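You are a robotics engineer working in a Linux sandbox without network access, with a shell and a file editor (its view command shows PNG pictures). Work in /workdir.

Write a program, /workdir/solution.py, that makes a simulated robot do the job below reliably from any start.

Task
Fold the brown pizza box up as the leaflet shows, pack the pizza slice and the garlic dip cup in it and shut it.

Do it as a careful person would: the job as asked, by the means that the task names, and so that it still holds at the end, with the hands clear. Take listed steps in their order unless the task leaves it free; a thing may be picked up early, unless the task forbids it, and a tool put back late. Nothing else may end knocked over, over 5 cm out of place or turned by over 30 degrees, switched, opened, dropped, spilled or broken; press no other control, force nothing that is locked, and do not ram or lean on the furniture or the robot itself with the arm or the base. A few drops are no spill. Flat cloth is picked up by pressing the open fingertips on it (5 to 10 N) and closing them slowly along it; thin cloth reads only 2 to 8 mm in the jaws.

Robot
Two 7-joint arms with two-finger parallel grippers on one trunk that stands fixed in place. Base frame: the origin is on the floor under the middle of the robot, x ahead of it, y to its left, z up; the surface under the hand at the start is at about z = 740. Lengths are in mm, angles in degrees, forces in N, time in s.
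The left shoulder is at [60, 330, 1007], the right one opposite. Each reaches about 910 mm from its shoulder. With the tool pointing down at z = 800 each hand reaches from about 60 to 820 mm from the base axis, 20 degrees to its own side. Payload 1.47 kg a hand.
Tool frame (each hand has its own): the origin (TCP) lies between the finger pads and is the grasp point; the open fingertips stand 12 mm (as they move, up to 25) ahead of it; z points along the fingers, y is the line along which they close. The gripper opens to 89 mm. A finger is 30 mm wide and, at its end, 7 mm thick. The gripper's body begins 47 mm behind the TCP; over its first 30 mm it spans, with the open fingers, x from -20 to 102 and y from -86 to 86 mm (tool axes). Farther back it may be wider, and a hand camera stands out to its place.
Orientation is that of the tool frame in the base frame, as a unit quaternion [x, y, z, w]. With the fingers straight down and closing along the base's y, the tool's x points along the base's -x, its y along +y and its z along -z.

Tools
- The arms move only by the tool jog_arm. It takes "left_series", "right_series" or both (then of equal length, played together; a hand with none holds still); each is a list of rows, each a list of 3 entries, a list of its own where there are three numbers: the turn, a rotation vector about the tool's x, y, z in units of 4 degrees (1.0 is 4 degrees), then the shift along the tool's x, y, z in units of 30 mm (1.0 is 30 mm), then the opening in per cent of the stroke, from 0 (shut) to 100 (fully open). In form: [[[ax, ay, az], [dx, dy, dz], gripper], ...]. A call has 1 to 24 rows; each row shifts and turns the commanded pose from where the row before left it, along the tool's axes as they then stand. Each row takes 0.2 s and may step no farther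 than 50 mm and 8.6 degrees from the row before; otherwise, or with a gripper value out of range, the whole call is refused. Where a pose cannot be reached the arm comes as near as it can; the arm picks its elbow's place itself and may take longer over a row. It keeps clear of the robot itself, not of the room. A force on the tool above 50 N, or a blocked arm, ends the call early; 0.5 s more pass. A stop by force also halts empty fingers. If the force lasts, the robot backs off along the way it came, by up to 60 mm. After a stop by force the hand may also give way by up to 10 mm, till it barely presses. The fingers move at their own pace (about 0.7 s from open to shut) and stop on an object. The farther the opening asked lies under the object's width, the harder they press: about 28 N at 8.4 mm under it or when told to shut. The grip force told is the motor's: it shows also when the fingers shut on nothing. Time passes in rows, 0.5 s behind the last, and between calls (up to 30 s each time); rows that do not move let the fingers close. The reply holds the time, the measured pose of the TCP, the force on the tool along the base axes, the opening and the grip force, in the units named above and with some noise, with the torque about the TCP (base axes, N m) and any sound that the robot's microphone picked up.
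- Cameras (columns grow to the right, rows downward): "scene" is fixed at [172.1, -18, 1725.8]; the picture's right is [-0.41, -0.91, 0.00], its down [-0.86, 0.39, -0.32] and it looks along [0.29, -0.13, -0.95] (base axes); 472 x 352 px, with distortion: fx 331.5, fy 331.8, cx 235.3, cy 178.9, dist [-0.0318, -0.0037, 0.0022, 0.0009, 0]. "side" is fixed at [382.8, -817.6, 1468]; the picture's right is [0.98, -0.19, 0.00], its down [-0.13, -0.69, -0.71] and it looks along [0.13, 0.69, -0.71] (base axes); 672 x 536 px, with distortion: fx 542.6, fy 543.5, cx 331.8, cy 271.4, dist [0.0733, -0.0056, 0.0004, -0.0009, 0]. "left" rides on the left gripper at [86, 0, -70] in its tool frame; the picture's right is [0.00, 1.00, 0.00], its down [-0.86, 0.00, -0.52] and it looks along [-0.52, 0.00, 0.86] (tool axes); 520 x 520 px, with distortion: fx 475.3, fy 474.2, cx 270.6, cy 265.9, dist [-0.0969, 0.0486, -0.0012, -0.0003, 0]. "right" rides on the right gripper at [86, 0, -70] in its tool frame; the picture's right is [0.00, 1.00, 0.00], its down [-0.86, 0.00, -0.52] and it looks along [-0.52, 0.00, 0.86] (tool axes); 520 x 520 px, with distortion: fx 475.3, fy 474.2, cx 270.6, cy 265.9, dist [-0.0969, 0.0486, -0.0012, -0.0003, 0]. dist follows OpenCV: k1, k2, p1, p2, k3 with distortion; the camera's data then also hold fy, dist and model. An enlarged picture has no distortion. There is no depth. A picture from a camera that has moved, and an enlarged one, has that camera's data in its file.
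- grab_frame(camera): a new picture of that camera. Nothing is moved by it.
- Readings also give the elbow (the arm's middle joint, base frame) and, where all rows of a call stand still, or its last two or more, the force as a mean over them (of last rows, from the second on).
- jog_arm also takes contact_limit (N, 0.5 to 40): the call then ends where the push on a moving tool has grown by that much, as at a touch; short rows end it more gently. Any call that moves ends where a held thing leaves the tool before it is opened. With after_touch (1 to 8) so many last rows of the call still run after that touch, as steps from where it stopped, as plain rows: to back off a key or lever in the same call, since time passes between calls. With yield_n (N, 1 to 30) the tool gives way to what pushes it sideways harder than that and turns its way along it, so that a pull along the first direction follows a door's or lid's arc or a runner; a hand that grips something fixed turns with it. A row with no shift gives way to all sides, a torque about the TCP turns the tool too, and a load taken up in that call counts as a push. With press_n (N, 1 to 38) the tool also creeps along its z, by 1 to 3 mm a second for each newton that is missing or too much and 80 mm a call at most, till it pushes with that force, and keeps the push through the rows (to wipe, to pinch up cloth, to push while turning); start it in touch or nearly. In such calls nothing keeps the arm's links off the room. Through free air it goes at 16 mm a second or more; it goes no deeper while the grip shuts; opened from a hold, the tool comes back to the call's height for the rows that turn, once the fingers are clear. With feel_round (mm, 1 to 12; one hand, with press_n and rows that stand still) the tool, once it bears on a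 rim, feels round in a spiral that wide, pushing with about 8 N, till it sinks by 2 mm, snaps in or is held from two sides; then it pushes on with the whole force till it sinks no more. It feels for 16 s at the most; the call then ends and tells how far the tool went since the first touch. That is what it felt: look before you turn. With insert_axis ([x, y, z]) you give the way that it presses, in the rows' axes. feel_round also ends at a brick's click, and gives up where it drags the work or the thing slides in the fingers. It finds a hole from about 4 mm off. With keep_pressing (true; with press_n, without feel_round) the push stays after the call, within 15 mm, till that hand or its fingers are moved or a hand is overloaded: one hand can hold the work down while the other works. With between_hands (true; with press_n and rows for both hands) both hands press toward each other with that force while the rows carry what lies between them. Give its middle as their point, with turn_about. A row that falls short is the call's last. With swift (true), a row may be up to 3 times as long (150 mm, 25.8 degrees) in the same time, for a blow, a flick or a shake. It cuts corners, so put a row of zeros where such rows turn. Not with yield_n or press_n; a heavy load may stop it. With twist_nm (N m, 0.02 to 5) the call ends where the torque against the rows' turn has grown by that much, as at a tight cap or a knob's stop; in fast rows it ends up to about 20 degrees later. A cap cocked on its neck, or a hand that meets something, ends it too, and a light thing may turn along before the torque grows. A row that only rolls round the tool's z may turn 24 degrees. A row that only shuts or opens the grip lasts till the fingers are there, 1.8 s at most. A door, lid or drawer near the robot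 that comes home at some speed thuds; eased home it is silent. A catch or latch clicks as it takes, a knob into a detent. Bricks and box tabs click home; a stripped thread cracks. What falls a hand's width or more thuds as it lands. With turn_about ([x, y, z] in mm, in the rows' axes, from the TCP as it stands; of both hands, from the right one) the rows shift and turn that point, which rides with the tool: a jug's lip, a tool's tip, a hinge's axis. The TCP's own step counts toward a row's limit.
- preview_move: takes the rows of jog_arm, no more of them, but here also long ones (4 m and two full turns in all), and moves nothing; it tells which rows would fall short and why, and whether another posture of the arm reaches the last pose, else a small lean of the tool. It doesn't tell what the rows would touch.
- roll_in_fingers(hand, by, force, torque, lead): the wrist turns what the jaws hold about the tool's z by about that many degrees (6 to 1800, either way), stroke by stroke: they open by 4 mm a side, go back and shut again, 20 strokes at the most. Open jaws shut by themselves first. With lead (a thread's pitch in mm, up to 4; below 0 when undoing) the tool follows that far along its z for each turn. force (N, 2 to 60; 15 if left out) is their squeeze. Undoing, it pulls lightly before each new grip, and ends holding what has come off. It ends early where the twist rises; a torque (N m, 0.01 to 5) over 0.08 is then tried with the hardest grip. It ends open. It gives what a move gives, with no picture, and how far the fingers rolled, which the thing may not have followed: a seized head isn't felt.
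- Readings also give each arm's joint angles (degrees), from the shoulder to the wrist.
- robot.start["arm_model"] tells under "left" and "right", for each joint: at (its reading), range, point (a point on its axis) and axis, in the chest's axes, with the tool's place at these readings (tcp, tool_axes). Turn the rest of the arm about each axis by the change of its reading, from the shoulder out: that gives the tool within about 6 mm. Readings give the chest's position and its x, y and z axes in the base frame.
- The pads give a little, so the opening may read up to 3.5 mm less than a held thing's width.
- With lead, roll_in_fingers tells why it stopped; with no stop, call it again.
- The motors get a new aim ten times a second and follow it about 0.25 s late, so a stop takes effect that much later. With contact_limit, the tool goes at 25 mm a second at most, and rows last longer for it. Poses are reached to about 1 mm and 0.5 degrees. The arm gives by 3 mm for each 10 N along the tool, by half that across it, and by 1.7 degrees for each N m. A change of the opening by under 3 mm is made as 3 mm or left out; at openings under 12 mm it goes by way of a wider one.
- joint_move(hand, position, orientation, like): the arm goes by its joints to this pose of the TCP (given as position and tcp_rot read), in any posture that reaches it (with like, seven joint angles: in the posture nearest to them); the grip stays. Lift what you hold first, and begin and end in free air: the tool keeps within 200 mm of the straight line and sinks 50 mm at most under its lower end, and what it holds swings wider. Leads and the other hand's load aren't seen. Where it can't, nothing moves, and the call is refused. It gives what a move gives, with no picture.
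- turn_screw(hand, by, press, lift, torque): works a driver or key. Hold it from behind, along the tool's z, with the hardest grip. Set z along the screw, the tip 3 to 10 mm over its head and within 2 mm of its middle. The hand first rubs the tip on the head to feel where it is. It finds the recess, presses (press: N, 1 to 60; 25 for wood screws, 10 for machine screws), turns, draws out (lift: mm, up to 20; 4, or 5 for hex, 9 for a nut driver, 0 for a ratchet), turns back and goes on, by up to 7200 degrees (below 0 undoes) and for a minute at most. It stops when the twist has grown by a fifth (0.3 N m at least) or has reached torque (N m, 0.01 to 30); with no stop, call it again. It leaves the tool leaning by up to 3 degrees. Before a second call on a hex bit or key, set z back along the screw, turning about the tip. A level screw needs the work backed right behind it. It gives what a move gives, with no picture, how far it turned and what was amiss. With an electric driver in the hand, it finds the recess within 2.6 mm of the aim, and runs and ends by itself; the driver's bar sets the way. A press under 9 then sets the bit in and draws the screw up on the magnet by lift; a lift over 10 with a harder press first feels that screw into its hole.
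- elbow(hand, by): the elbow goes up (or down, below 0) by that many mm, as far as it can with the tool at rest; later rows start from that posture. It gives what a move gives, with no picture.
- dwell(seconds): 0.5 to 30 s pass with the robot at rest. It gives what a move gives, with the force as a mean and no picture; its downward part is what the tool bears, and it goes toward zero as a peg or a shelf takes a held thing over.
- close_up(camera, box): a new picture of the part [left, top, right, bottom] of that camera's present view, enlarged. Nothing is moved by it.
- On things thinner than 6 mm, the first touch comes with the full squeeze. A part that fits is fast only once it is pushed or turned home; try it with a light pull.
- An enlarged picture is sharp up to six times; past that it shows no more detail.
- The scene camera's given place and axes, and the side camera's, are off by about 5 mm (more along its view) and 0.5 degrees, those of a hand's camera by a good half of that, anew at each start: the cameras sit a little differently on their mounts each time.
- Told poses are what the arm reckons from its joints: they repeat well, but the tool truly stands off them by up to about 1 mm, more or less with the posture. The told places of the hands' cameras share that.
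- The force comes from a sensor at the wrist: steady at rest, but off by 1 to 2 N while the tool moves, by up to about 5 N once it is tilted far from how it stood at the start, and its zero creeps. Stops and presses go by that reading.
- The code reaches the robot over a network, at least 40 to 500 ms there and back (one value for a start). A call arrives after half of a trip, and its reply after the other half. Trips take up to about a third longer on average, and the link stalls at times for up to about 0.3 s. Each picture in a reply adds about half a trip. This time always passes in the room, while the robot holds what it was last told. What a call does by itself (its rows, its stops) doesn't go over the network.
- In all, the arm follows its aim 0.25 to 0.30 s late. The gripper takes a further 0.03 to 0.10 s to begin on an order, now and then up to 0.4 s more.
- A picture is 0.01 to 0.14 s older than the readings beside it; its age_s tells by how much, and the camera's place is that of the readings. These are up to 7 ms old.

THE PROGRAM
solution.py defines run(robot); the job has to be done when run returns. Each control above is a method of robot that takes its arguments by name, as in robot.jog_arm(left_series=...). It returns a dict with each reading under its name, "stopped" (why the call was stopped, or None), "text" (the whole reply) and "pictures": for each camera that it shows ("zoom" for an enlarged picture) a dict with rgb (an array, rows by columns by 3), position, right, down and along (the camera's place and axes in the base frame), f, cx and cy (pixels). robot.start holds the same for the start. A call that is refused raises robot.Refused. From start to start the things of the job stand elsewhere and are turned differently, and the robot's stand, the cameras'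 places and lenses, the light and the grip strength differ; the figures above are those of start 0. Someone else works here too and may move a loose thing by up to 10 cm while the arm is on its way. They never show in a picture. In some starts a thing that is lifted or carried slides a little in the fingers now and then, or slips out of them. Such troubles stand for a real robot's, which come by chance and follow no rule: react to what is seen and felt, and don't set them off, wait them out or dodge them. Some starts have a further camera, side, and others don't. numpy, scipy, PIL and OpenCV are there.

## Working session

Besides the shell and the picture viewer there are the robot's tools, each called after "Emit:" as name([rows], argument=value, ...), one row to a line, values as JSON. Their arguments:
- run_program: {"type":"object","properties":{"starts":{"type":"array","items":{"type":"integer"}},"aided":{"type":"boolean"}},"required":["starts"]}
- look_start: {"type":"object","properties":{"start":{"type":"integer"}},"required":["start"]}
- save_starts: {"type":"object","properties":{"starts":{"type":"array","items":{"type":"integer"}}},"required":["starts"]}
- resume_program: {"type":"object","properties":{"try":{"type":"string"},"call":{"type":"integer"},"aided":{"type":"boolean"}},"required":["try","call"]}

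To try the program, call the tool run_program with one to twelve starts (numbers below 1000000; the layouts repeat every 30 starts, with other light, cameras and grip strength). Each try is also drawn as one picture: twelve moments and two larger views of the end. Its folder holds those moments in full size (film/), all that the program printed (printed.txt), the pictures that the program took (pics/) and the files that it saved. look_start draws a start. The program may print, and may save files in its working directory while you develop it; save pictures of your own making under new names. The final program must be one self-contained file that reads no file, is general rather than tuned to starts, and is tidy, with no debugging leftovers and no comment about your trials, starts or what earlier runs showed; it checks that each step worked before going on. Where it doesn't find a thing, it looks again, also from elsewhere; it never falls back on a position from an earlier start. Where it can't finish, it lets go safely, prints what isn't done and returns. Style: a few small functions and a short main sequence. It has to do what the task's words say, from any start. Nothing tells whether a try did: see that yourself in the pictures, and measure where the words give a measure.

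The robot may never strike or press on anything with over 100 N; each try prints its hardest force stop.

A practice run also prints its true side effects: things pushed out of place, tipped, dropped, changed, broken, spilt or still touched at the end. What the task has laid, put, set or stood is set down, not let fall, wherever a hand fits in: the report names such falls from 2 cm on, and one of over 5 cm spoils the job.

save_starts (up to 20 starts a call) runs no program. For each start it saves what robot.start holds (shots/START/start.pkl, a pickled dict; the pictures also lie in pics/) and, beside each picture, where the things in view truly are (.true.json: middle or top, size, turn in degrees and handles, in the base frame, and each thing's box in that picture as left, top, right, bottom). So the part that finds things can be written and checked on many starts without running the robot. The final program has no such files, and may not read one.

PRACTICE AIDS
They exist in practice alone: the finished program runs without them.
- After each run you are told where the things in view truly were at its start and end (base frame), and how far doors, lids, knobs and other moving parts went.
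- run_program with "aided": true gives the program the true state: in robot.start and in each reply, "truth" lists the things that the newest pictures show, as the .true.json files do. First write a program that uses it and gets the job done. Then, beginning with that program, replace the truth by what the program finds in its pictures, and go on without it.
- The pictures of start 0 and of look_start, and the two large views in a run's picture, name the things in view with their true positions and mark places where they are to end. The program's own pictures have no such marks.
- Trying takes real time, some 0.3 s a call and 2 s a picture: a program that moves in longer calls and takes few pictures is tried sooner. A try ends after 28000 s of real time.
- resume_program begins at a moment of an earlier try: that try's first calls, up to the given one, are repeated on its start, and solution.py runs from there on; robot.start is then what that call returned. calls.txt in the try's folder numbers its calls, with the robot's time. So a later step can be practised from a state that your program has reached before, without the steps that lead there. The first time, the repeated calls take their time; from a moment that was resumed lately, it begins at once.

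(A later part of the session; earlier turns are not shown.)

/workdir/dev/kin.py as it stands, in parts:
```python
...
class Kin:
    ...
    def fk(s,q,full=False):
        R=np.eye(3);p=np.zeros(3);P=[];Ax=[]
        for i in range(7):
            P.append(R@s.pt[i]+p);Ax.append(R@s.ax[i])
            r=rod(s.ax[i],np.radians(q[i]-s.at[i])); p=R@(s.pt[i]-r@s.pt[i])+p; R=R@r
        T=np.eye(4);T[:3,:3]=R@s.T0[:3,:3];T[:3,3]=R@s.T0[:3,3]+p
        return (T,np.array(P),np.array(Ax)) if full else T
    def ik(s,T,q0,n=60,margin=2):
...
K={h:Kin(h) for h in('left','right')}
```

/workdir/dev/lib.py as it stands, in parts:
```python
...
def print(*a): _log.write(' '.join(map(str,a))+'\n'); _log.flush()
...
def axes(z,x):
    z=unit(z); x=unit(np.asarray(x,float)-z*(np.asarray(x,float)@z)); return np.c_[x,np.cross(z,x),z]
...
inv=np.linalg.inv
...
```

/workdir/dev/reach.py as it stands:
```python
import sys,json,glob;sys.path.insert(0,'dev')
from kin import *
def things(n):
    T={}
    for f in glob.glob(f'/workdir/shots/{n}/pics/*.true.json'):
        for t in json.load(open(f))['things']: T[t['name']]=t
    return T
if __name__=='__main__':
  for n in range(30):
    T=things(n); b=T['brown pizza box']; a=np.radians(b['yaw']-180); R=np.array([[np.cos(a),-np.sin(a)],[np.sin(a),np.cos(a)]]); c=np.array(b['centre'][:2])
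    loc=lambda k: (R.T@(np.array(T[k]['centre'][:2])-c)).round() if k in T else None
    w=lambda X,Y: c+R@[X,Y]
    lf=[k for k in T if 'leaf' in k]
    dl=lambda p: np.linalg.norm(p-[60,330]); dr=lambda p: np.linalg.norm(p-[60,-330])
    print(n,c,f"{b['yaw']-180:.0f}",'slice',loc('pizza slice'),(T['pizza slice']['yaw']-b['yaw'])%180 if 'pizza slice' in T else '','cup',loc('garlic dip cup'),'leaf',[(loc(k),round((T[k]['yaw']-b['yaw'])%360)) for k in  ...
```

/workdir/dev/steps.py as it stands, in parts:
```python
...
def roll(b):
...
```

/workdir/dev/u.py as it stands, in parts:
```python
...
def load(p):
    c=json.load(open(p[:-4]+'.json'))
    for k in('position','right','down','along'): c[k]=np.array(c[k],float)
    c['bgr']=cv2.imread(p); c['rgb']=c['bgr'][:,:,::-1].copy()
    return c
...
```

View /workdir/pics/m.png

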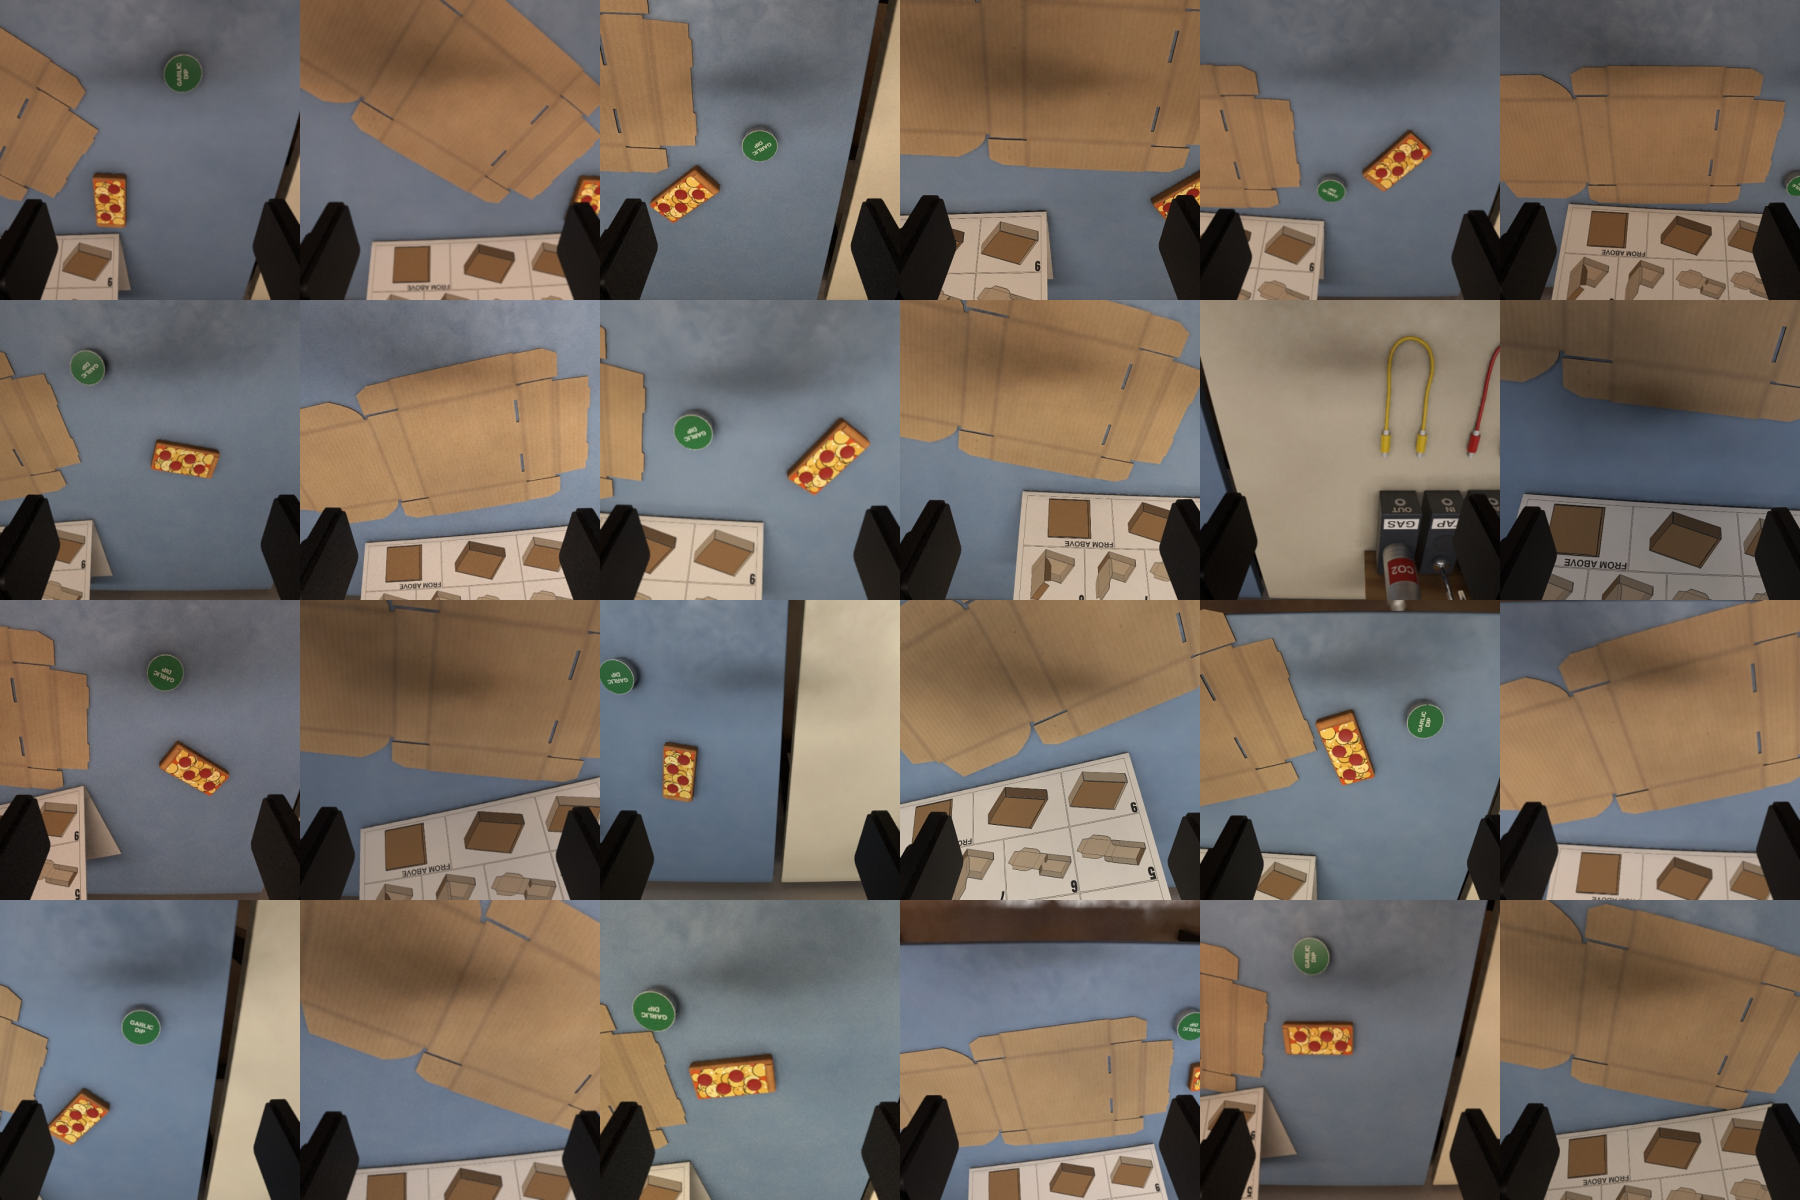

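```bash
cd /workdir && python3 - <<'E'
import sys;sys.path.insert(0,'dev')
from reach import things
print({(str(things(n)['brown pizza box']['size']),str(things(n).get('pizza slice',{}).get('size')),str(things(n).get('garlic dip cup',{}).get('size'))) for n in range(30)})
E
cat runs/026_start1/log.txt | head -60 | cut -c1-220; ls runs | tr '\n' ' '
```

```text
{('[173.0, 183.0, 3.0]', '[54.0, 110.0, 20.0]', '[48.0, 48.0, 24.0]')}
hold[0.1 0.1 0. ] L p[-1.1 40.3 29.9] e[ 7.1 -5.1 20.5] a1.6 F[-1.5  0.9 32.1] g37.2
keep         L p[-1.2 40.3 29.9] e[0. 0. 0.] a0.0 F[-1.4  1.  32.1] g37.7
 lift z0=-0.3 F0=[ 0.2 -0.3 -0.5] F=[-12.    0.1   4.3]
  z=7.1 F=[-11.4  -1.8  -1.7] Rs=8
  z=13.8 F=[-10.    0.4  -2.3] Rs=17
  z=20.1 F=[-10.3  -1.1  -0.1] Rs=24
  z=25.5 F=[-11.8   0.6   1.6] Rs=32
released     #17 t=29.7 box[5.  0.3 1. ] yaw1 tilt0  | Rs=11
holder       L p[-3.1 39.8 29.7] e[ 2.4 -0.3 -0.2] a0.6 F[ 1.6 -0.8 31.2] g37.9
bent         R p[-13.3 -21.8  49.5] e[-2.4  0.4  0.6] a1.0 F[-5.8 -1.   3.9] g89.3
             #19 t=38.0 box[-0.  0.  1.] yaw0 tilt0  | Rs=136 Rfe=-3 Rbe=-3
bent148      R p[-10.  -21.8  45.6] e[-2.5  0.5  1.1] a1.1 F[-7.  -2.5  6.5] g89.3
             #21 t=41.0 box[-0.  0.  1.] yaw0 tilt0  | Rs=143 Rfe=-19 Rbe=-19
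bent154      R p[ -8.6 -21.9  43.6] e[-3.2  0.3  2.7] a1.1 F[-7.3 -1.9  8.1] g89.3
             #23 t=44.0 box[-0.  0.  1.] yaw0 tilt0  | Rs=147 Rfe=-28 Rbe=-28
bent160      R p[ -5.8 -21.8  38.9] e[-2.2  0.4  1.8] a1.0 F[-5.9 -1.5  6.5] g89.3
             #25 t=47.0 box[-0.  0.  1.] yaw0 tilt0  | Rs=155 Rfe=-59 Rbe=-59
bent         R p[ -5.6 -21.8  38.6] e[-2.   0.4  1.5] a0.9 F[-5.3 -1.3  5.7] g89.3
             #26 t=50.7 box[-0.  0.  1.] yaw0 tilt0  | Rs=156 Rfe=-62 Rbe=-62
side         #27 t=53.5 box[-0.  0.  1.] yaw0 tilt0  | Rs=92 Rfe=-32 Rbe=-32
 lift z0=-0.0 F0=[ 0.4 -0.2 -0.3] F=[11.3 -0.8  2.8]
  z=5.8 F=[11.1 -1.1 -1.4] Rs=92 Ls=8 Rfe=-32 Rbe=-32
  z=12.1 F=[11.  -1.  -2.5] Rs=92 Ls=15 Rfe=-32 Rbe=-32
  z=17.6 F=[12.5 -0.4 -0.6] Rs=92 Ls=22 Rfe=-32 Rbe=-32
  z=23.9 F=[11.7 -0.6  1.1] Rs=92 Ls=30 Rfe=-32 Rbe=-32
  z=29.0 F=[12.3  0.3  3.6] Rs=92 Ls=38 Rfe=-32 Rbe=-32
released     #38 t=70.8 box[-3.  -0.1  1. ] yaw-1 tilt0  | Rs=92 Ls=16 Rfe=-32 Rbe=-32
holder       L p[-3.2 39.8 29.7] e[ 0.  -0.4 -0.2] a0.9 F[-2.1  1.2 33.5] g38.4
bent         R p[ 13.5 -23.2  51.1] e[ 2.5 -1.   2.2] a0.7 F[ 2.2 -0.2  4.5] g88.8
             #40 t=79.1 box[ 0. -0.  1.] yaw0 tilt0  | Rs=92 Ls=134 Rfe=-32 Rbe=-32
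bent148      R p[ 10.6 -23.   48. ] e[ 3.  -0.8  3.5] a1.1 F[ 2.1 -1.   7.7] g89.3
             #42 t=82.1 box[ 0. -0.  1.] yaw0 tilt0  | Rs=92 Ls=140 Rfe=-32 Lfe=-11 Rbe=-32 Lbe=-11
bent154      R p[  9.2 -22.9  45.4] e[ 3.8 -0.7  4.5] a1.3 F[ 2.7 -0.6  9.7] g89.3
             #44 t=85.1 box[ 0. -0.  1.] yaw0 tilt0  | Rs=92 Ls=144 Rfe=-32 Lfe=-20 Rbe=-32 Lbe=-20
bent160      R p[  8.8 -22.4  42.3] e[ 5.1 -0.2  5.2] a1.6 F[ 3.7 -0.4 11.7] g89.5
             #46 t=88.1 box[ 0. -0.  1.] yaw0 tilt0  | Rs=92 Ls=147 Rfe=-32 Lfe=-29 Rbe=-32 Lbe=-29
bent166      R p[  5.9 -22.5  37.4] e[ 3.6 -0.3  4.3] a1.2 F[2.6 0.3 8.6] g89.5
             #48 t=91.0 box[ 0. -0.  1.] yaw0 tilt0  | Rs=92 Ls=156 Rfe=-32 Lfe=-62 Rbe=-32 Lbe=-62
bent         R p[  5.3 -22.6  36.5] e[ 3.  -0.3  3.4] a1.0 F[1.8 0.2 7.6] g89.3
             #49 t=94.8 box[ 0. -0.  1.] yaw0 tilt0  | Rs=92 Ls=158 Rfe=-32 Lfe=-68 Rbe=-32 Lbe=-68
side         #50 t=97.8 box[ 0. -0.  1.] yaw0 tilt0  | Rs=92 Ls=93 Rfe=-32 Lfe=-35 Rbe=-32 Lbe=-35
   stopped: stopped in row 1 (left hand): the held thing left the tool; the commanded pose is now the measured one
sides        #54 t=102.9 box[-3.2  2.8  1. ] yaw0 tilt0  | Rs=92 Ls=93 Rfe=-32 Lfe=-35 Rbe=-32 Lbe=-35
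hold[ 0.2 -0.2 -0.5] R p[  0.9 -66.6  29.3] e[ 2.6  3.2 10.6] a0.8 F[-0.1  1.5 29.3] g45.1
keep         R p[  0.9 -66.6  29.3] e[0. 0. 0.] a0.0 F[-0.3  1.4 29.2] g45.1
ear          L p[-76.9  84.2  53. ] e[ 0.  -0.3  0.5] a0.3 F[-0.7  0.5 -0.5] g22.8
             #63 t=122.6 box[-0.  0.  1.] yaw0 tilt0  | Rs=90 Ls=93 Rfe=144 Lfe=-35 Rbe=-32 Lbe=-35
ear          #64 t=125.5 box[-0.  0.  1.] yaw0 tilt0  | Rs=88 Ls=93 Rfe=82 Rbe=-32 Lbe=-35
ear          L p[77.5 85.2 51.9] e[ 0.6  0.7 -0.6] a0.3 F[0.3 0.4 0.3] g22.1
             #67 t=138.5 box[-0.  0.  1.] yaw0 tilt0  | Rs=88 Ls=89 Rfe=82 Lfe=145 Rbe=-32 Lbe=-35
ear          #68 t=141.4 box[ 0.1 -1.   1. ] yaw0 tilt0  | Rs=88 Ls=88 Rfe=82 Lfe=84 Rbe=-32 Lbe=-35
ears         #69 t=141.4 box[ 0.1 -1.   1. ] yaw0 tilt0  | Rs=88 Ls=88 Rfe=82 Lfe=84 Rbe=-32 Lbe=-35
 lift z0=0.7 F0=[ 0.4 -0.2  0. ] F=[ 0.4 11.3  2.2]
  z=7.2 F=[-0.3 11.1  0.7] Rs=88 Ls=88 Rfe=82 Lfe=84 fw=1 wt=4 iw=3 Rbe=-32 Lbe=-35
  z=15.4 F=[-2.  11.7  1.6] Rs=88 Ls=88 Rfe=82 Lfe=84 fw=2 wt=8 iw=8 Rbe=-32 Lbe=-35
  z=23.9 F=[ 0.3 11.7  2.5] Rs=88 Ls=88 Rfe=82 Lfe=84 fw=3 wt=12 iw=12 Rbe=-32 Lbe=-35
  z=30.0 F=[-1.2 11.5  3.5] Rs=88 Ls=88 Rfe=82 Lfe=84 fw=2 wt=18 iw=15 Rbe=-32 Lbe=-35
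  z=35.5 F=[-0.1  9.6  4.7] Rs=88 Ls=88 Rfe=82 Lfe=84 wt=31 iw=15 Rbe=-32 Lbe=-35
  z=41.1 F=[-0.5  9.5  7. ] Rs=88 Ls=88 Rfe=82 Lfe=84 wt=40 iw=15 Rbe=-32 Lbe=-35
released     #82 t=163.3 box[ 0.1 -2.   1. ] yaw0 tilt0  | Rs=88 Ls=88 Rfe=82 Lfe=84 wt=16 Rbe=-32 Lbe=-35
003_start3 004_start3 005_start1 006_start1 007_start1 008_start1 009_start1 010_start1 011_start1 012_start1 013_start1 014_start1 015_start3 016_start1 017_start1 018_start1 019_start1 019_start4 020_start1 021_start1 022_start1 023_start1 024_start1 025_start1 026_start1 027_start1 028_start1 029_start1 030_start1 031_start1 032_start1 033_start1 034_start1 035_start1 036_start1 037_start1 038_start1 
```

View /workdir/pics/blank.png

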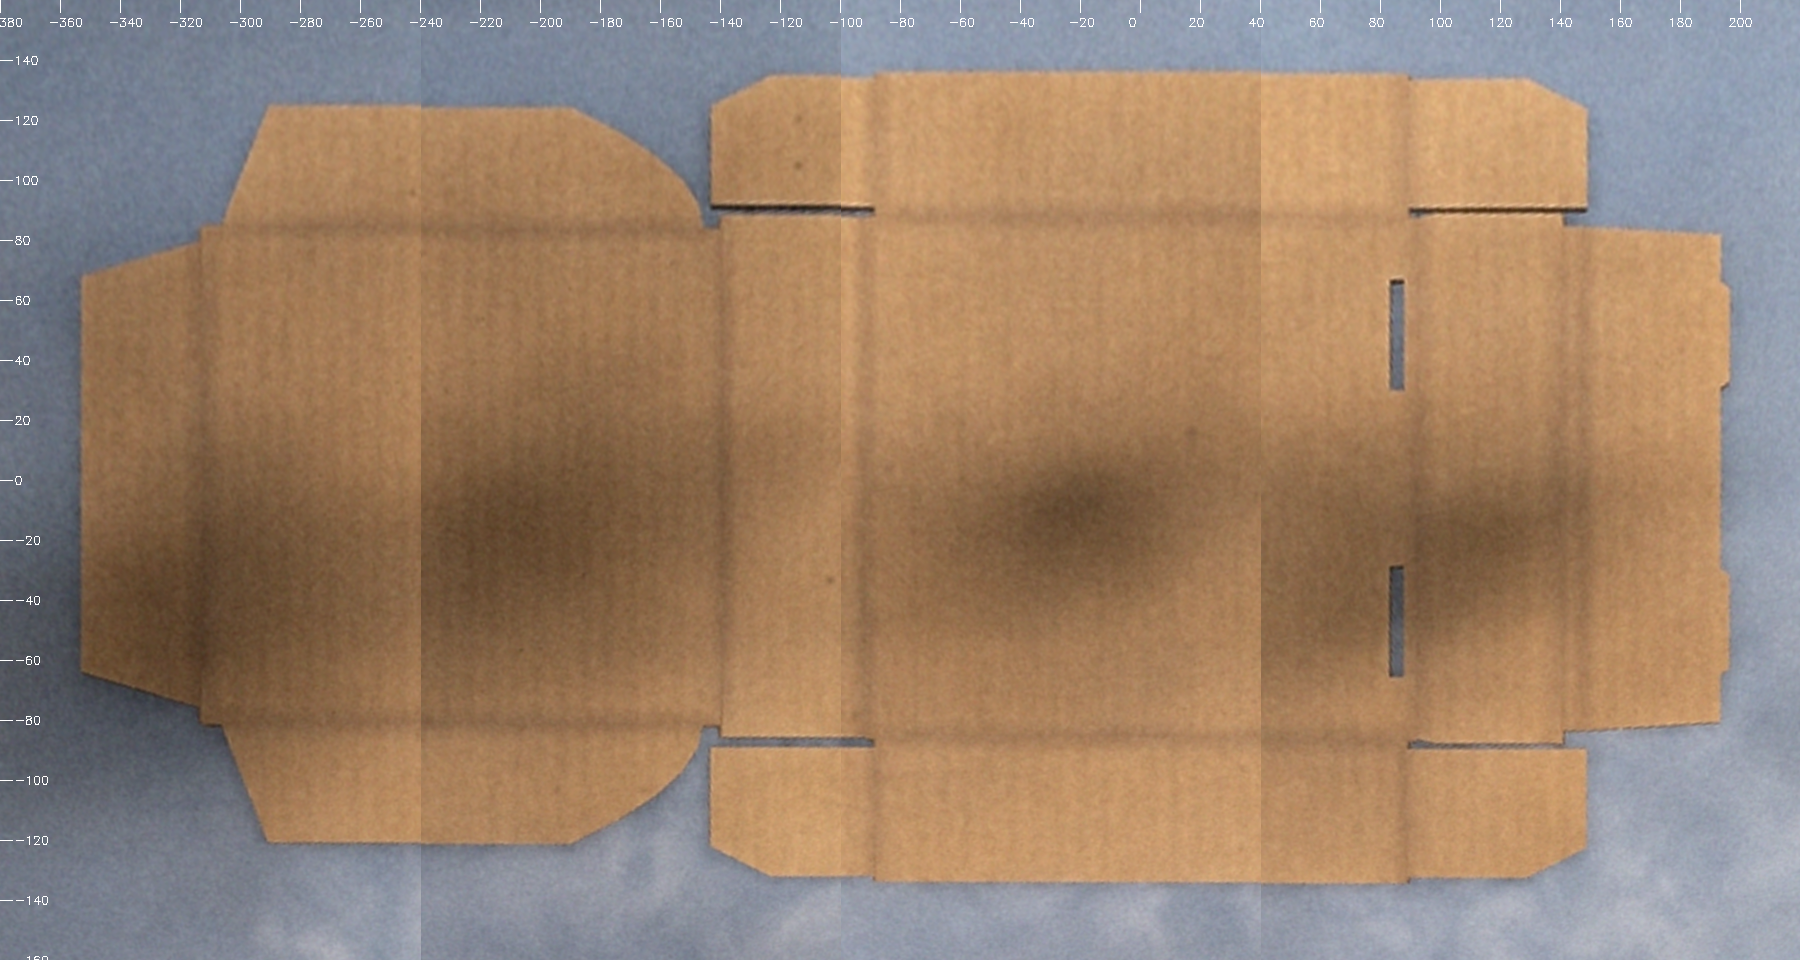

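```bash
mkdir -p /workdir/src && cd /workdir && cat > src/a_geometry.py <<'E'
"""Fold a flat pizza box as its leaflet shows, pack the slice and the dip cup, and shut it.

Lengths are in mm, angles in degrees, forces in N. Unless said otherwise, places are in the box
frame: its origin is on the table under the middle of the base, X points to the far side wall,
Y to the front wall and Z up.
"""
import cv2
import numpy as np
from numpy.linalg import inv, norm
from scipy.optimize import least_squares
from scipy.spatial.transform import Rotation

X, Y, Z = np.eye(3)
HANDS = ("left", "right")
TABLE = 740.0  # height of the table in the base frame
STROKE = 88.8  # full opening of a gripper
CARD = 2.6  # thickness of the card
WALL = 48.5  # height of a wall, from crease to crease

# The far half of each panel of the flat blank; the near half is its mirror image.
PANELS = {
    "base": [(0, -91.5), (86.5, -91.5), (86.5, 91.5), (0, 91.5)],
    "sides": [(86.5, -89), (135, -89), (135, 89), (86.5, 89)],
    "front ears": [(89.5, 89), (133.5, 89), (133.5, 128), (123, 148), (89.5, 148)],
    "back ears": [(89.5, -89), (89.5, -143), (123, -143), (133.5, -123), (133.5, -89)],
    "front": [(0, 91.5), (87.5, 91.5), (87.5, 141), (83.5, 141), (81, 193), (65, 193), (63, 196),
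              (33, 196), (31, 193), (0, 193)],
    "lid": [(0, -91.5), (0, -313), (83, -313), (83, -140), (86.5, -140), (86.5, -91.5)],
    "wings": [(83, -146), (83, -305), (123, -290), (123, -190), (115, -172), (107, -159), (97, -150.5)],
    "flap": [(0, -313), (0, -353), (66, -353), (78, -313)],
}
SLOT = [(29.5, 83), (29.5, 88), (66, 88), (66, 83)]  # takes a tab of the front wall


class Trouble(Exception):
    """A step did not work out."""


# ---------------------------------------------------------------- geometry

def vec(*parts):
    return np.array(parts, float)


def cos_sin(angle):
    return np.cos(np.radians(angle)), np.sin(np.radians(angle))


def turn(axis, angle):
    return Rotation.from_rotvec(np.radians(angle) * np.asarray(axis) / norm(axis)).as_matrix()


def pose(place, axes=np.eye(3)):
    return np.vstack([np.c_[axes, place], [0, 0, 0, 1]])


def on_table(x, y, yaw):
    return pose([x, y, TABLE], turn(Z, yaw))


def apply(frame, points):
    return np.asarray(points, float) @ frame[:3, :3].T + frame[:3, 3]


def rotvec(frame):
    return Rotation.from_matrix(frame[:3, :3]).as_rotvec(degrees=True)


def glide(start, end, step, swing):
    """Poses from start to end, at most step mm and swing degrees apart."""
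    shift, spin = end[:3, 3] - start[:3, 3], rotvec(inv(start) @ end)
    count = max(1, int(np.ceil(max(norm(shift) / step, norm(spin) / swing) - 1e-6)))
    return [pose(start[:3, 3] + t * shift,
                 start[:3, :3] @ Rotation.from_rotvec(t * spin, degrees=True).as_matrix())
            for t in np.arange(1, count + 1) / count]


def facing(side, lean):
    """Tool axes: fingers down, camera toward side, the hand leaning away from that side."""
    c, s = cos_sin(lean)
    x, z = side * c + Z * s, side * s - Z * c
    return np.c_[x, np.cross(z, x), z]


def fingertip(axes, width, side=None, corner=0):
    """In tool axes: the pad's end on the finger toward side (else midway), at a corner (-1, 0, 1)."""
    ahead = np.interp(width / STROKE, [0, .12, .25, .5, .75, 1], [24.3, 25, 25.2, 23.7, 19.4, 12.5])
    return vec(15 * corner, 0 if side is None else np.sign(axes[:, 1] @ side) * width / 2, ahead)


def finger(place, axes, width, side=None, corner=0):
    """A waypoint (pose, opening) that puts that fingertip at place."""
    return pose(np.asarray(place) - axes @ fingertip(axes, width, side, corner), axes), width


def covers(panels, points):
    """Which of the points lie on the named panels of the flat blank."""
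    shapes = [np.float32(PANELS[name]) for name in panels]
    return np.array([any(cv2.pointPolygonTest(shape, (abs(x), y), False) >= 0 for shape in shapes)
                     for x, y in points[:, :2].tolist()])


def outline(flat):
    """Points round the flat panels, their outward normals, and which lie at a raised panel's foot."""
    points, normals = [], []
    for shape in [PANELS[name] for name in flat] + [SLOT]:
        for start, end in zip(np.array(shape), np.roll(shape, -1, 0)):
            length = norm(end - start)
            way = np.r_[end - start, 0] / length
            for along in np.arange(2, length - 1.9, 1 if length < 6 else 3):
                points.append(np.r_[start, 0] + along * way)
                normals.append(np.cross(way, Z))
    points, normals = (np.vstack([v, np.multiply(v, [-1, 1, 1])]) for v in (points, normals))
    slot = (abs(points[:, 0]) < 70) & (abs(points[:, 1] - 85) < 4)
    keep = np.where(slot, "front" in flat, ~covers(flat, points + 4 * normals))
    foot = covers(set(PANELS) - set(flat), points + normals)
    return (points + normals * foot[:, None] * CARD / 2)[keep], normals[keep], foot[keep]

E
cat > src/b_vision.py <<'E'

# ---------------------------------------------------------------- seeing

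BROWN, BLUE = .36, .14  # log(red / blue): card is above the first, the table under the second
CELL = 4.0  # of the table's map, which is laid out in the base frame
MAP = np.stack(np.meshgrid(np.arange(120, 900, CELL), np.arange(-760, 560, CELL), [TABLE],
                           indexing="ij"), -1)[:, :, 0]


class Picture:
    """A camera frame without its lens distortion; fix is the error of the camera's mount."""

    def __init__(self, data, fix):
        self.lens = np.array([[data["f"], 0, data["cx"]],
                              [0, data.get("fy", data["f"]), data["cy"]], [0, 0, 1]])
        self.told = pose(data["position"], np.c_[data["right"], data["down"], data["along"]])
        self.fix = fix
        rgb = cv2.undistort(np.float32(data["rgb"]), self.lens, np.float32(data.get("dist", [0] * 5)))
        rgb = cv2.GaussianBlur(rgb, (0, 0), .8) + 4
        rgb[rgb.max(2) < 36] = np.nan
        self.brown = np.log(rgb[..., 0] / rgb[..., 2])
        self.green = np.log(rgb[..., 1] / np.sqrt(rgb[..., 0] * rgb[..., 2]))

    def camera(self):
        return self.told @ pose(self.fix[:3], Rotation.from_rotvec(self.fix[3:], degrees=True).as_matrix())

    def rays(self, points):
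        """Directions, in the camera's axes, in which points of the base frame are seen."""
        seen = apply(inv(self.camera()), points)
        return seen / np.maximum(seen[..., 2:], 1e-3)

    def land(self, rays, height):
        """The points of the base frame at which rays come down to a height."""
        camera = self.camera()
        rays = rays @ camera[:3, :3].T
        return camera[:3, 3] + rays * ((height - camera[2, 3]) / rays[:, 2])[:, None]

    def at(self, points, layer="brown"):
        """A colour measure at a grid of points of the base frame; NaN where nothing is seen."""
        pixels = np.float32(self.rays(points) @ self.lens.T)
        return cv2.remap(getattr(self, layer), pixels[..., 0], pixels[..., 1], cv2.INTER_LINEAR,
                         borderValue=np.nan)


def find_edges(picture, box, flat, reach):
    """Where card meets table within reach of the outline: rays, outline points and normals."""
    points, normals, foot = outline(flat)
    eye = apply(inv(box), picture.camera()[:3, 3])
    outside = ((eye - points) * normals).sum(1)
    points[:, 2] = np.where(outside > 0, 0, CARD)
    steps = np.arange(-reach - 2.5, reach + 2.6, .25)
    profile = picture.at(apply(box, points[:, None] + steps[:, None] * normals[:, None]))
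    mean = np.lib.stride_tricks.sliding_window_view(profile, 10, 1).mean(2)
    inner, outer = mean[:, :-11], mean[:, 11:]
    contrast = np.where((inner > BROWN) & (outer < BROWN - .1), inner - outer, 0)
    best = contrast.argmax(1)
    good = (contrast.max(1) > .3) & (best > 0) & (best < contrast.shape[1] - 1)
    good &= ~foot | (outside > .15 * eye[2])
    found = points + steps[10 + best, None] * normals
    return picture.rays(apply(box, found[good])), points[good], normals[good]


def fit_box(pictures, box, flat, reaches=(10, 4, 2), fixes=()):
    """Lay the outline on the pictures; the mount errors named in fixes are worked out with it.

    Returns the box frame and the number of edge points that agree with it.
    """
    start = box

    def misfit(guess):
        for fix, value in zip(fixes, guess[3:].reshape(-1, 6)):
            fix[:] = value
        back = inv(start @ pose([*guess[:2], 0], turn(Z, guess[2])))
        gaps = [((apply(back, picture.land(rays, TABLE + points[:, 2])) - points) * normals).sum(1)
                for picture, (rays, points, normals) in zip(pictures, edges)]
        return np.concatenate(gaps + [guess / spread])

    spread = np.r_[20, 20, 5, np.tile([2, 2, 2, .2, .2, .2], len(fixes))]
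    guess = np.concatenate([np.zeros(3), *fixes])
    for reach in reaches:
        edges = [find_edges(picture, box, flat, reach) for picture in pictures]
        fit = least_squares(misfit, guess, loss="soft_l1", f_scale=reach / 4, x_scale=spread)
        guess = fit.x
        box = start @ pose([*guess[:2], 0], turn(Z, guess[2]))
    return box, int((abs(misfit(guess)[:-len(guess)]) < 1).sum())


def table_map(pictures):
    """Brownness over the table; where pictures differ, the one that sees the table counts."""
    return np.fmin.reduce([picture.at(MAP) for picture in pictures])


def stencil(flat, yaw, grow=0):
    """The flat panels as a mask in map cells, with the box's origin in its middle."""
    mask = np.zeros((201, 201), np.uint8)
    for name in flat:
        for mirror in (1, -1):
            shape = np.multiply(PANELS[name], [mirror, 1]) @ turn(Z, yaw)[:2, :2].T
            cv2.fillPoly(mask, [np.int32(np.round(shape[:, ::-1] / CELL)) + 100], 1)
    return cv2.dilate(mask, cv2.getStructuringElement(cv2.MORPH_ELLIPSE, (2 * grow + 1,) * 2))


def find_box(brown, flat):
    """The box frame that best explains the table's map, or None."""
    card = np.float32(brown > BROWN) - np.float32(brown < BLUE)
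    best, box = .9, None
    for yaw in range(-60, 61, 2):
        inside = stencil(flat, yaw)
        ring = stencil(flat, yaw, 6) - inside
        score = cv2.filter2D(card, -1, np.float32(inside / inside.sum() - ring / ring.sum()),
                             borderType=cv2.BORDER_CONSTANT)
        if score.max() > best:
            best, box = score.max(), on_table(*MAP.reshape(-1, 3)[score.argmax(), :2], yaw)
    return box

E
cat > dev/vt1.py <<'E'
import sys,pickle,time;sys.path.insert(0,'dev')
from reach import things
exec(open('src/a_geometry.py').read()+open('src/b_vision.py').read())
np.set_printoptions(precision=2,suppress=True,linewidth=200)
flat=list(PANELS); R=[]
for n in range(30):
    s=pickle.load(open(f'shots/{n}/start.pkl','rb')); b=things(n)['brown pizza box']; T=on_table(*b['centre'][:2],b['yaw']-180)
    fx={h:np.zeros(6) for h in HANDS}
    P=[Picture(s['pictures'][h],fx[h]) for h in HANDS]; t=time.time()
    box=find_box(table_map(P+[Picture(s['pictures']['scene'],np.zeros(6))]),flat); t1=time.time()-t
    if box is None: print(n,'none'); continue
    e0=inv(T)@box
    box,k=fit_box(P,box,flat,(15,8,4,2),list(fx.values())); e=inv(T)@box
    print(n,e0[:2,3],rotvec(e0)[2].round(1),e[:2,3],rotvec(e)[2].round(1),k,fx['left'],fx['right'],round(t1,1),round(time.time()-t,1))
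    for p in P:
        r,pt,nm=find_edges(p,box,flat,3); g=((apply(inv(box),p.land(r,TABLE+pt[:,2]))-pt)*nm).sum(1); R.append(np.c_[pt,nm[:,:2],g])
R=np.vstack(R); np.save('/tmp/res.npy',R)
R[:,3]*=np.sign(R[:,0]); R[:,0]=abs(R[:,0])
for name,shape in list(PANELS.items())+[('slot',SLOT)]:
    for a,b in zip(np.array(shape),np.roll(shape,-1,0)):
        L=norm(b-a); w=(b-a)/L; d=R[:,:2]-a; t=d@w; m=(abs(d@[w[1],-w[0]])<.05)&(t>0)&(t<L)
        if m.sum()>10:
            f=lambda k: f"{np.median(R[k,5]):5.2f}" if k.any() else '  -  '
            print(name,a,b,m.sum(),f(m&(t<L/3)),f(m&(t>2*L/3)),'| top',f(m&(R[:,2]>0)),'bottom',f(m&(R[:,2]==0)),'sd',R[m,5].std().round(2))
E
python3 dev/vt1.py
```

```text
0 [1.62 1.18] 0.0 [ 1.83 -0.9 ] 0.4 448 [ 0.26  0.19 -2.65 -0.15 -0.02  0.05] [-0.24  1.47 -1.05  0.04 -0.24 -0.25] 1.5 2.3
1 [-9.67 -6.52] -1.0 [-1.71 -1.19] -0.2 372 [ 0.08 -1.25 -3.68 -0.45 -0.35 -0.04] [-0.13  1.06  2.43 -0.34 -0.17  0.01] 1.9 2.4
2 [ 1. -2.] 0.0 [ 2.98 -1.83] -0.2 607 [ 0.46  0.09  1.29 -0.08 -0.02 -0.13] [-0.46 -3.31  0.76 -0.83 -0.07  0.01] 1.7 2.3
3 [-1.12  4.33] -0.0 [-2.2 -0.4] 0.2 539 [-0.08  0.35  0.59 -0.33 -0.2  -0.15] [ 0.12 -8.39  0.72 -0.69 -0.13 -0.08] 1.7 2.2
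4 [0.97 0.22] 1.0 [ 0.18 -0.91] 0.4 392 [ 2.17 -1.2   1.81  0.05  0.04  0.07] [-2.03  0.67 -0.57 -0.12  0.17  0.04] 1.7 2.4
5 [  9.4  -10.94] 1.0 [0.39 0.94] -0.0 152 [-0. -0.  0. -0.  0. -0.] [-0.08 -0.46  1.34 -0.01  0.07  0.04] 1.7 2.6
6 [-10.17   0.77] 1.0 [-0.33 -2.27] 0.4 427 [ 0.15  0.04 -0.08 -0.24  0.    0.01] [-0.11 -0.82  2.5  -0.09 -0.26 -0.1 ] 1.8 2.5
7 [ -2.13 -11.2 ] -0.0 [ 4.15 -0.45] -0.9 193 [-0. -0.  0.  0. -0. -0.] [-0.09 -0.78  5.73 -0.03 -0.3  -0.07] 1.9 2.8
8 [-11.73  -5.14] -1.0 [ 6.35 -0.5 ] -0.1 497 [-1.57 -1.94  5.53  0.05 -0.11  0.05] [ 1.25 -0.41  3.03 -0.84  0.03 -0.06] 1.8 2.7
9 [ 7.72 -7.51] 2.0 [ 0.72 -1.77] -0.1 241 [ 2.08  0.96 -0.49 -0.03  0.06 -0.06] [-4.01 -1.81  1.37 -0.01  0.12  0.23] 2.0 2.8
10 [-2.97  0.42] -0.0 [-2.3   1.56] 0.3 382 [ 2.31  0.47  1.45 -0.01 -0.02 -0.11] [-2.56 -1.81 -0.09 -0.31  0.29  0.13] 1.9 2.6
11 [ 1.65 -2.7 ] 1.0 [ 4.78 -1.79] -0.5 432 [ 0.89  1.02 -1.17  0.11 -0.03 -0.04] [-0.89 -0.46  0.22 -0.59 -0.52 -0.07] 1.5 2.1
12 [-3.94 -0.69] 0.0 [-0.73 -4.3 ] 0.0 338 [ 0.34 -0.64 -0.74  0.19 -0.44  0.04] [-0.3   1.74  0.01 -0.34 -0.19 -0.38] 1.5 2.3
13 [-12.92   2.45] 0.0 [-0.75 -0.99] -0.3 67 [ 0.03  0.58 -6.6  -0.05 -0.04 -0.02] [0. 0. 0. 0. 0. 0.] 1.8 2.7
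14 [-3.23 -4.31] -1.0 [ 6.44 -4.48] 0.2 398 [ 0.  0. -0. -0.  0. -0.] [-0.02 -0.7   1.4  -1.13  0.01  0.01] 1.9 2.9
15 [  1.47 -10.09] 1.0 [3.38 0.56] 0.0 395 [ 0.2  -0.39 -2.81 -0.06 -0.12  0.03] [-0.28  0.57  0.97 -0.08 -0.18 -0.12] 1.8 2.6
16 [ 9.88 11.11] -0.0 [ 0.45 -2.81] -0.6 218 [ 0.31 -0.21 -8.24  0.03 -0.03  0.01] [-0.2   0.47  0.97 -0.04  0.18  0.14] 1.9 2.5
17 [-10.17  -5.15] 1.0 [-3.73 -2.61] 0.4 249 [ 1.32 -0.51 -1.44 -0.06  0.01  0.01] [-1.5   0.31  5.36 -0.05 -0.02  0.03] 1.5 2.0
18 [-1.47 -4.78] 0.0 [ 1.93 -2.62] 0.1 443 [-0.58  0.59 -6.1  -0.11 -0.39 -0.02] [ 0.59  0.75 -2.24 -0.08 -0.49 -0.24] 1.5 2.1
19 [  3.76 -14.07] 1.0 [ 9.31 -0.72] -0.2 611 [-0.06  3.71 -0.39 -0.21  0.65  0.19] [-0.03 -0.32 -1.45 -0.73 -0.05 -0.26] 1.8 2.7
20 [ -1.8  -10.14] 1.0 [4.41 4.39] -0.0 419 [ 0.4   0.05 -1.79 -0.49 -0.07 -0.22] [-0.48  3.59 -3.37 -0.29 -0.07  0.05] 1.7 2.4
21 [ 3.35 -2.97] -1.0 [-2.   -1.51] -0.0 259 [-2.81  0.21 -2.76  0.01 -0.32  0.01] [ 2.76  0.04  0.81 -0.04  0.18  0.  ] 1.7 2.5
22 [4.92 0.87] 2.0 [ 4.95 -0.31] 0.4 470 [-1.    1.62  1.64 -0.39 -0.04 -0.14] [ 1.04 -4.86 -0.83 -0.94 -0.07 -0.09] 1.6 2.3
23 [23.5  -6.38] 0.0 [39.62  0.17] 0.4 3 [-0. -0. -0.  0.  0. -0.] [-0.05 -0.07 -0.05  0.01 -0.   -0.  ] 1.8 2.6
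24 [ 0.4  -8.05] 0.0 [ 0.81 -3.91] -0.0 307 [ 3.02 -0.02 -0.7  -0.12  0.06  0.11] [-6.03 -0.14  1.47  0.02 -0.03 -0.05] 1.7 2.5
25 [ 7.07 -3.32] 1.0 [1.72 0.48] -0.2 257 [ 2.46  2.16 -5.43 -0.02  0.1  -0.03] [-4.53  0.19 -1.24  0.03 -0.36 -0.02] 1.8 2.6
26 [-4.95 -7.45] -1.0 [ 2.87 -3.46] 0.3 288 [-0.07  2.32 -9.06 -0.32 -0.07 -0.02] [ 0.02 -0.03 -0.71 -0.09  0.03 -0.01] 1.6 2.1
27 [-5.38 -0.3 ] -1.0 [-0.85 -1.52] 0.1 449 [ 1.5  -8.36  4.95 -0.1  -0.04  0.04] [-1.34  2.51 -2.54 -0.48 -0.07 -0.22] 1.7 2.2
28 [0. 0.] -1.0 [ 2.49 -1.14] -0.4 484 [ 0.73 -0.74  1.51 -0.13  0.1   0.1 ] [-0.7   0.85 -4.11 -0.61 -0.08 -0.08] 1.6 2.1
29 [-5.35  2.9 ] -1.0 [ 1.   -2.48] -0.4 471 [-0.92  1.13 -2.28 -0.42  0.   -0.03] [ 0.98  0.   -0.52 -0.18  0.18  0.11] 1.6 2.2
sides [135. -89.] [135.  89.] 2579  0.00 -0.00 | top  0.00 bottom -0.00 sd 0.18
front ears [133.5  89. ] [133.5 128. ] 669 -0.50 -0.50 | top -0.50 bottom -0.50 sd 0.19
front ears [133.5 128. ] [123. 148.] 392 -0.25  0.00 | top -0.00 bottom -0.00 sd 0.24
front ears [123. 148.] [ 89.5 148. ] 649  0.50  0.50 | top  0.50 bottom  0.50 sd 0.31
front ears [ 89.5 148. ] [89.5 89. ] 106 -0.75   -   | top -0.75 bottom -1.00 sd 0.38
back ears [  89.5 -143. ] [ 123. -143.] 374  0.00 -0.00 | top -0.00 bottom -0.25 sd 0.44
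back ears [ 123. -143.] [ 133.5 -123. ] 249  0.25 -0.00 | top  0.25 bottom -0.00 sd 0.36
back ears [ 133.5 -123. ] [133.5 -89. ] 392 -0.00 -0.25 | top -0.00 bottom -0.25 sd 0.17
front [ 87.5 141. ] [ 83.5 141. ] 38   -     -   | top -0.50 bottom -0.00 sd 0.32
front [ 83.5 141. ] [ 81. 193.] 1048  0.50  0.00 | top  0.25 bottom  0.25 sd 0.3
front [ 81. 193.] [ 65. 193.] 289 -0.00  0.00 | top  0.00 bottom -0.00 sd 0.29
front [ 63. 196.] [ 33. 196.] 521 -0.00 -0.00 | top -0.00 bottom -0.00 sd 0.16
front [ 31. 193.] [  0. 193.] 608  0.00 -0.00 | top -0.00 bottom -0.00 sd 0.21
lid [  83. -313.] [  83. -140.] 59  0.25  0.25 | top  0.25 bottom  0.50 sd 0.54
wings [  83. -305.] [ 123. -290.] 128  0.75  0.25 | top  0.50 bottom   -   sd 0.52
wings [ 123. -290.] [ 123. -190.] 830 -0.00 -0.00 | top -0.00 bottom -0.25 sd 0.18
wings [ 123. -190.] [ 115. -172.] 212 -0.00 -0.50 | top -0.25 bottom -0.38 sd 0.35
wings [ 115. -172.] [ 107. -159.] 144 -1.00 -1.25 | top -1.00 bottom -1.00 sd 0.31
wings [ 107. -159.] [  97.  -150.5] 151 -1.25 -0.25 | top -1.00 bottom -0.75 sd 0.54
wings [  97.  -150.5] [  83. -146.] 164  0.00  1.00 | top  0.75 bottom  0.75 sd 0.59
flap [   0 -353] [  66 -353] 107 -0.25  0.00 | top -0.00 bottom   -   sd 0.29
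flap [  66 -353] [  78 -313] 90 -0.00 -0.00 | top -0.00 bottom -0.25 sd 0.25
slot [29.5 83. ] [29.5 88. ] 88   -     -   | top  0.50 bottom  0.12 sd 0.51
slot [29.5 88. ] [66. 88.] 600 -0.00 -0.00 | top  0.00 bottom -0.00 sd 0.27
slot [66. 88.] [66. 83.] 72   -     -   | top  0.00 bottom -0.25 sd 0.5
slot [66. 83.] [29.5 83. ] 607 -0.00 -0.00 | top  0.00 bottom -0.25 sd 0.26
```

```bash
cd /workdir && python3 - <<'E'
import re
s=open('src/a_geometry.py').read()
s=s.replace('[(89.5, 89), (133.5, 89), (133.5, 128), (123, 148), (89.5, 148)]','[(90, 89), (133, 89), (133, 128.5), (123, 148.5), (90, 148.5)]')
s=s.replace('[(89.5, -89), (89.5, -143), (123, -143), (133.5, -123), (133.5, -89)]','[(90, -89), (90, -143), (123, -143), (133.5, -123), (133.5, -89)]')
s=s.replace('[(83, -146), (83, -305), (123, -290), (123, -190), (115, -172), (107, -159), (97, -150.5)]','[(83, -145), (83, -306), (123, -290), (123, -190), (114, -172), (106, -160), (97, -150.5)]')
s=s.replace('(83.5, 141), (81, 193)','(84, 141), (81, 193)')
open('src/a_geometry.py','w').write(s)
E
grep -h "stopped" runs/0[23]*/log.txt | sort | uniq -c | sort -rn | head; grep -h ">>" runs/*/log.txt | cut -c1-200 | sort | uniq -c | sort -rn | head -20
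python3 - <<'E'
import sys;sys.path.insert(0,'/workdir/dev')
exec(open('/workdir/src/a_geometry.py').read())
from kin import K,pickle
s=pickle.load(open('/workdir/shots/1/start.pkl','rb'))
for h,p,side in(('left',[500,200,1340],-Y),('right',[500,-330,1340],Y)):
    R=facing(side,31); T=pose(vec(*p)-R@[86,0,-70],R); q=np.array(s[h+'_joint angles']); 
    for P in glide(K[h].fk(q),T,20,5): q,e=K[h].ik(P,q)
    print(h,s[h+'_joint angles'],q,e,T[:3,3])
print({k:(np.round(v,3).tolist()) for k,v in s['arm_model']['left'].items()})
print(s['chest position'],s['chest axes'], s['text'][:1500])
E
```

```text
      3    stopped: stopped in row 2 (left hand): the held thing left the tool; the commanded pose is now the measured one
      2    stopped: stopped in row 10 (left hand): the force on the tool passed its limit at 55 N (the readings are from after the stop); the commanded pose is now the measured one
      1    stopped: stopped in row 9 (left hand): the force on the tool passed its limit at 50 N (the readings are from after the stop); the commanded pose is now the measured one
      1    stopped: stopped in row 3 (left hand): the force on the tool passed its limit at 52 N (the readings are from after the stop); the commanded pose is now the measured one
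      1    stopped: stopped in row 3 (left hand): the force on the tool passed its limit at 50 N (the readings are from after the stop); the commanded pose is now the measured one
      1    stopped: stopped in row 1 (left hand): the held thing left the tool; the commanded pose is now the measured one
      1    >> heard: click, click
left [39.4, -13.0, -13.8, 123.1, -3.4, 69.6, -152.8] [ 24.4  -1.5 -29.3  79.6  31.  102.6 -88.3] 0.0008608048441322599 [ 500.   237.7 1235.7]
right [82.8, -23.1, -51.0, 123.0, -18.6, 72.8, -140.2] [ 96.3 -17.8 -99.9  70.3  14.1 108.2 -89.5] 0.0173203601668657 [ 500.  -367.7 1235.7]Traceback (most recent call last):
  File "<stdin>", line 9, in <module>
    return _wrapfunc(a, 'round', decimals=decimals, out=out)
    return _wrapit(obj, method, *args, **kwds)
    result = getattr(arr, method)(*args, **kwds)
numpy._core._exceptions._UFuncOutputCastingError: Cannot cast ufunc 'multiply' output from dtype('float64') to dtype('bool') with casting rule 'same_kind'
```

```bash
cd /workdir && python3 - <<'E'
import pickle
for n in (1,5):
    s=pickle.load(open(f'/workdir/shots/{n}/start.pkl','rb'))
    print(s['arm_model']['left']); print(s['chest position'],s['chest axes'],s['left_position'],s['left_joint angles'],s['right_joint angles']); print(list(s))
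E
```

```text
{'at': [39.41, -13.01, -13.75, 123.15, -3.4, 69.57, -152.78], 'range': [[-175.0, 175.0], [-116.0, 118.0], [-175.0, 175.0], [-3.0, 181.0], [-175.0, 175.0], [-95.0, 178.0], [-175.0, 175.0]], 'point': [[60.0, 330.0, 0.0], [60.0, 330.0, 0.0], [9.0, 371.9, 285.5], [55.3, 350.0, 297.0], [367.0, 195.2, 249.7], [367.0, 195.2, 249.7], [434.6, 160.6, 152.6]], 'axis': [[0.0, 0.0, -1.0], [0.6349, 0.7726, 0.0], [0.174, -0.143, -0.9743], [0.4378, 0.8975, -0.0535], [-0.8337, 0.4275, 0.3496], [0.4569, 0.8895, 0.0019], [-0.0003, -0.002, 1.0]], 'slides': [False, False, False, False, False, False, False], 'tcp': [434.6, 160.9, 2.8], 'tool_axes': [[-1.0, -0.0006, -0.0003], [-0.0006, 1.0, 0.002], [0.0003, 0.002, -1.0]]}
[-0.0, 0.1, 1007.1] [[1.0, 0.0004, 0.0], [-0.0004, 1.0, 0.0], [0.0, 0.0, 1.0]] [434.6, 161.1, 1009.8] [39.4, -13.0, -13.8, 123.1, -3.4, 69.6, -152.8] [82.8, -23.1, -51.0, 123.0, -18.6, 72.8, -140.2]
['stopped', 'text', 'time_s', 'left_position', 'left_tcp_rot', 'left_wrist_force', 'left_torque', 'left_grip_width', 'left_grip_force', 'left_joint angles', 'left_elbow', 'right_position', 'right_tcp_rot', 'right_wrist_force', 'right_torque', 'right_grip_width', 'right_grip_force', 'right_joint angles', 'right_elbow', 'chest position', 'chest axes', 'pictures', 'arm_model']
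{'at': [-31.97, -15.21, -1.16, 115.18, -0.27, 80.05, 146.92], 'range': [[-175.0, 175.0], [-116.0, 118.0], [-175.0, 175.0], [-3.0, 181.0], [-175.0, 175.0], [-95.0, 178.0], [-175.0, 175.0]], 'point': [[60.0, 330.0, 0.0], [60.0, 330.0, 0.0], [-5.2, 289.3, 282.7], [37.2, 317.0, 296.5], [331.0, 508.5, 313.5], [331.0, 508.5, 313.5], [394.7, 549.9, 216.5]], 'axis': [[0.0, 0.0, -1.0], [-0.5294, 0.8483, 0.0], [0.2226, 0.1389, -0.965], [-0.5459, 0.8379, -0.0053], [-0.8257, -0.5368, 0.1732], [-0.5452, 0.8383, -0.0006], [0.0001, 0.0008, 1.0]], 'slides': [False, False, False, False, False, False, False], 'tcp': [394.7, 549.8, 66.7], 'tool_axes': [[-1.0, 0.0007, 0.0001], [0.0007, 1.0, -0.0008], [-0.0001, -0.0008, -1.0]]}
[0.0, 0.1, 1006.9] [[1.0, 0.0004, 0.0], [-0.0004, 1.0, 0.0], [0.0, 0.0, 1.0]] [394.5, 550.0, 1073.5] [-32.0, -15.2, -1.2, 115.2, -0.3, 80.1, 146.9] [-60.2, 37.6, 82.2, 99.2, -38.2, 78.0, -150.8]
['stopped', 'text', 'time_s', 'left_position', 'left_tcp_rot', 'left_wrist_force', 'left_torque', 'left_grip_width', 'left_grip_force', 'left_joint angles', 'left_elbow', 'right_position', 'right_tcp_rot', 'right_wrist_force', 'right_torque', 'right_grip_width', 'right_grip_force', 'right_joint angles', 'right_elbow', 'chest position', 'chest axes', 'pictures', 'arm_model']
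```

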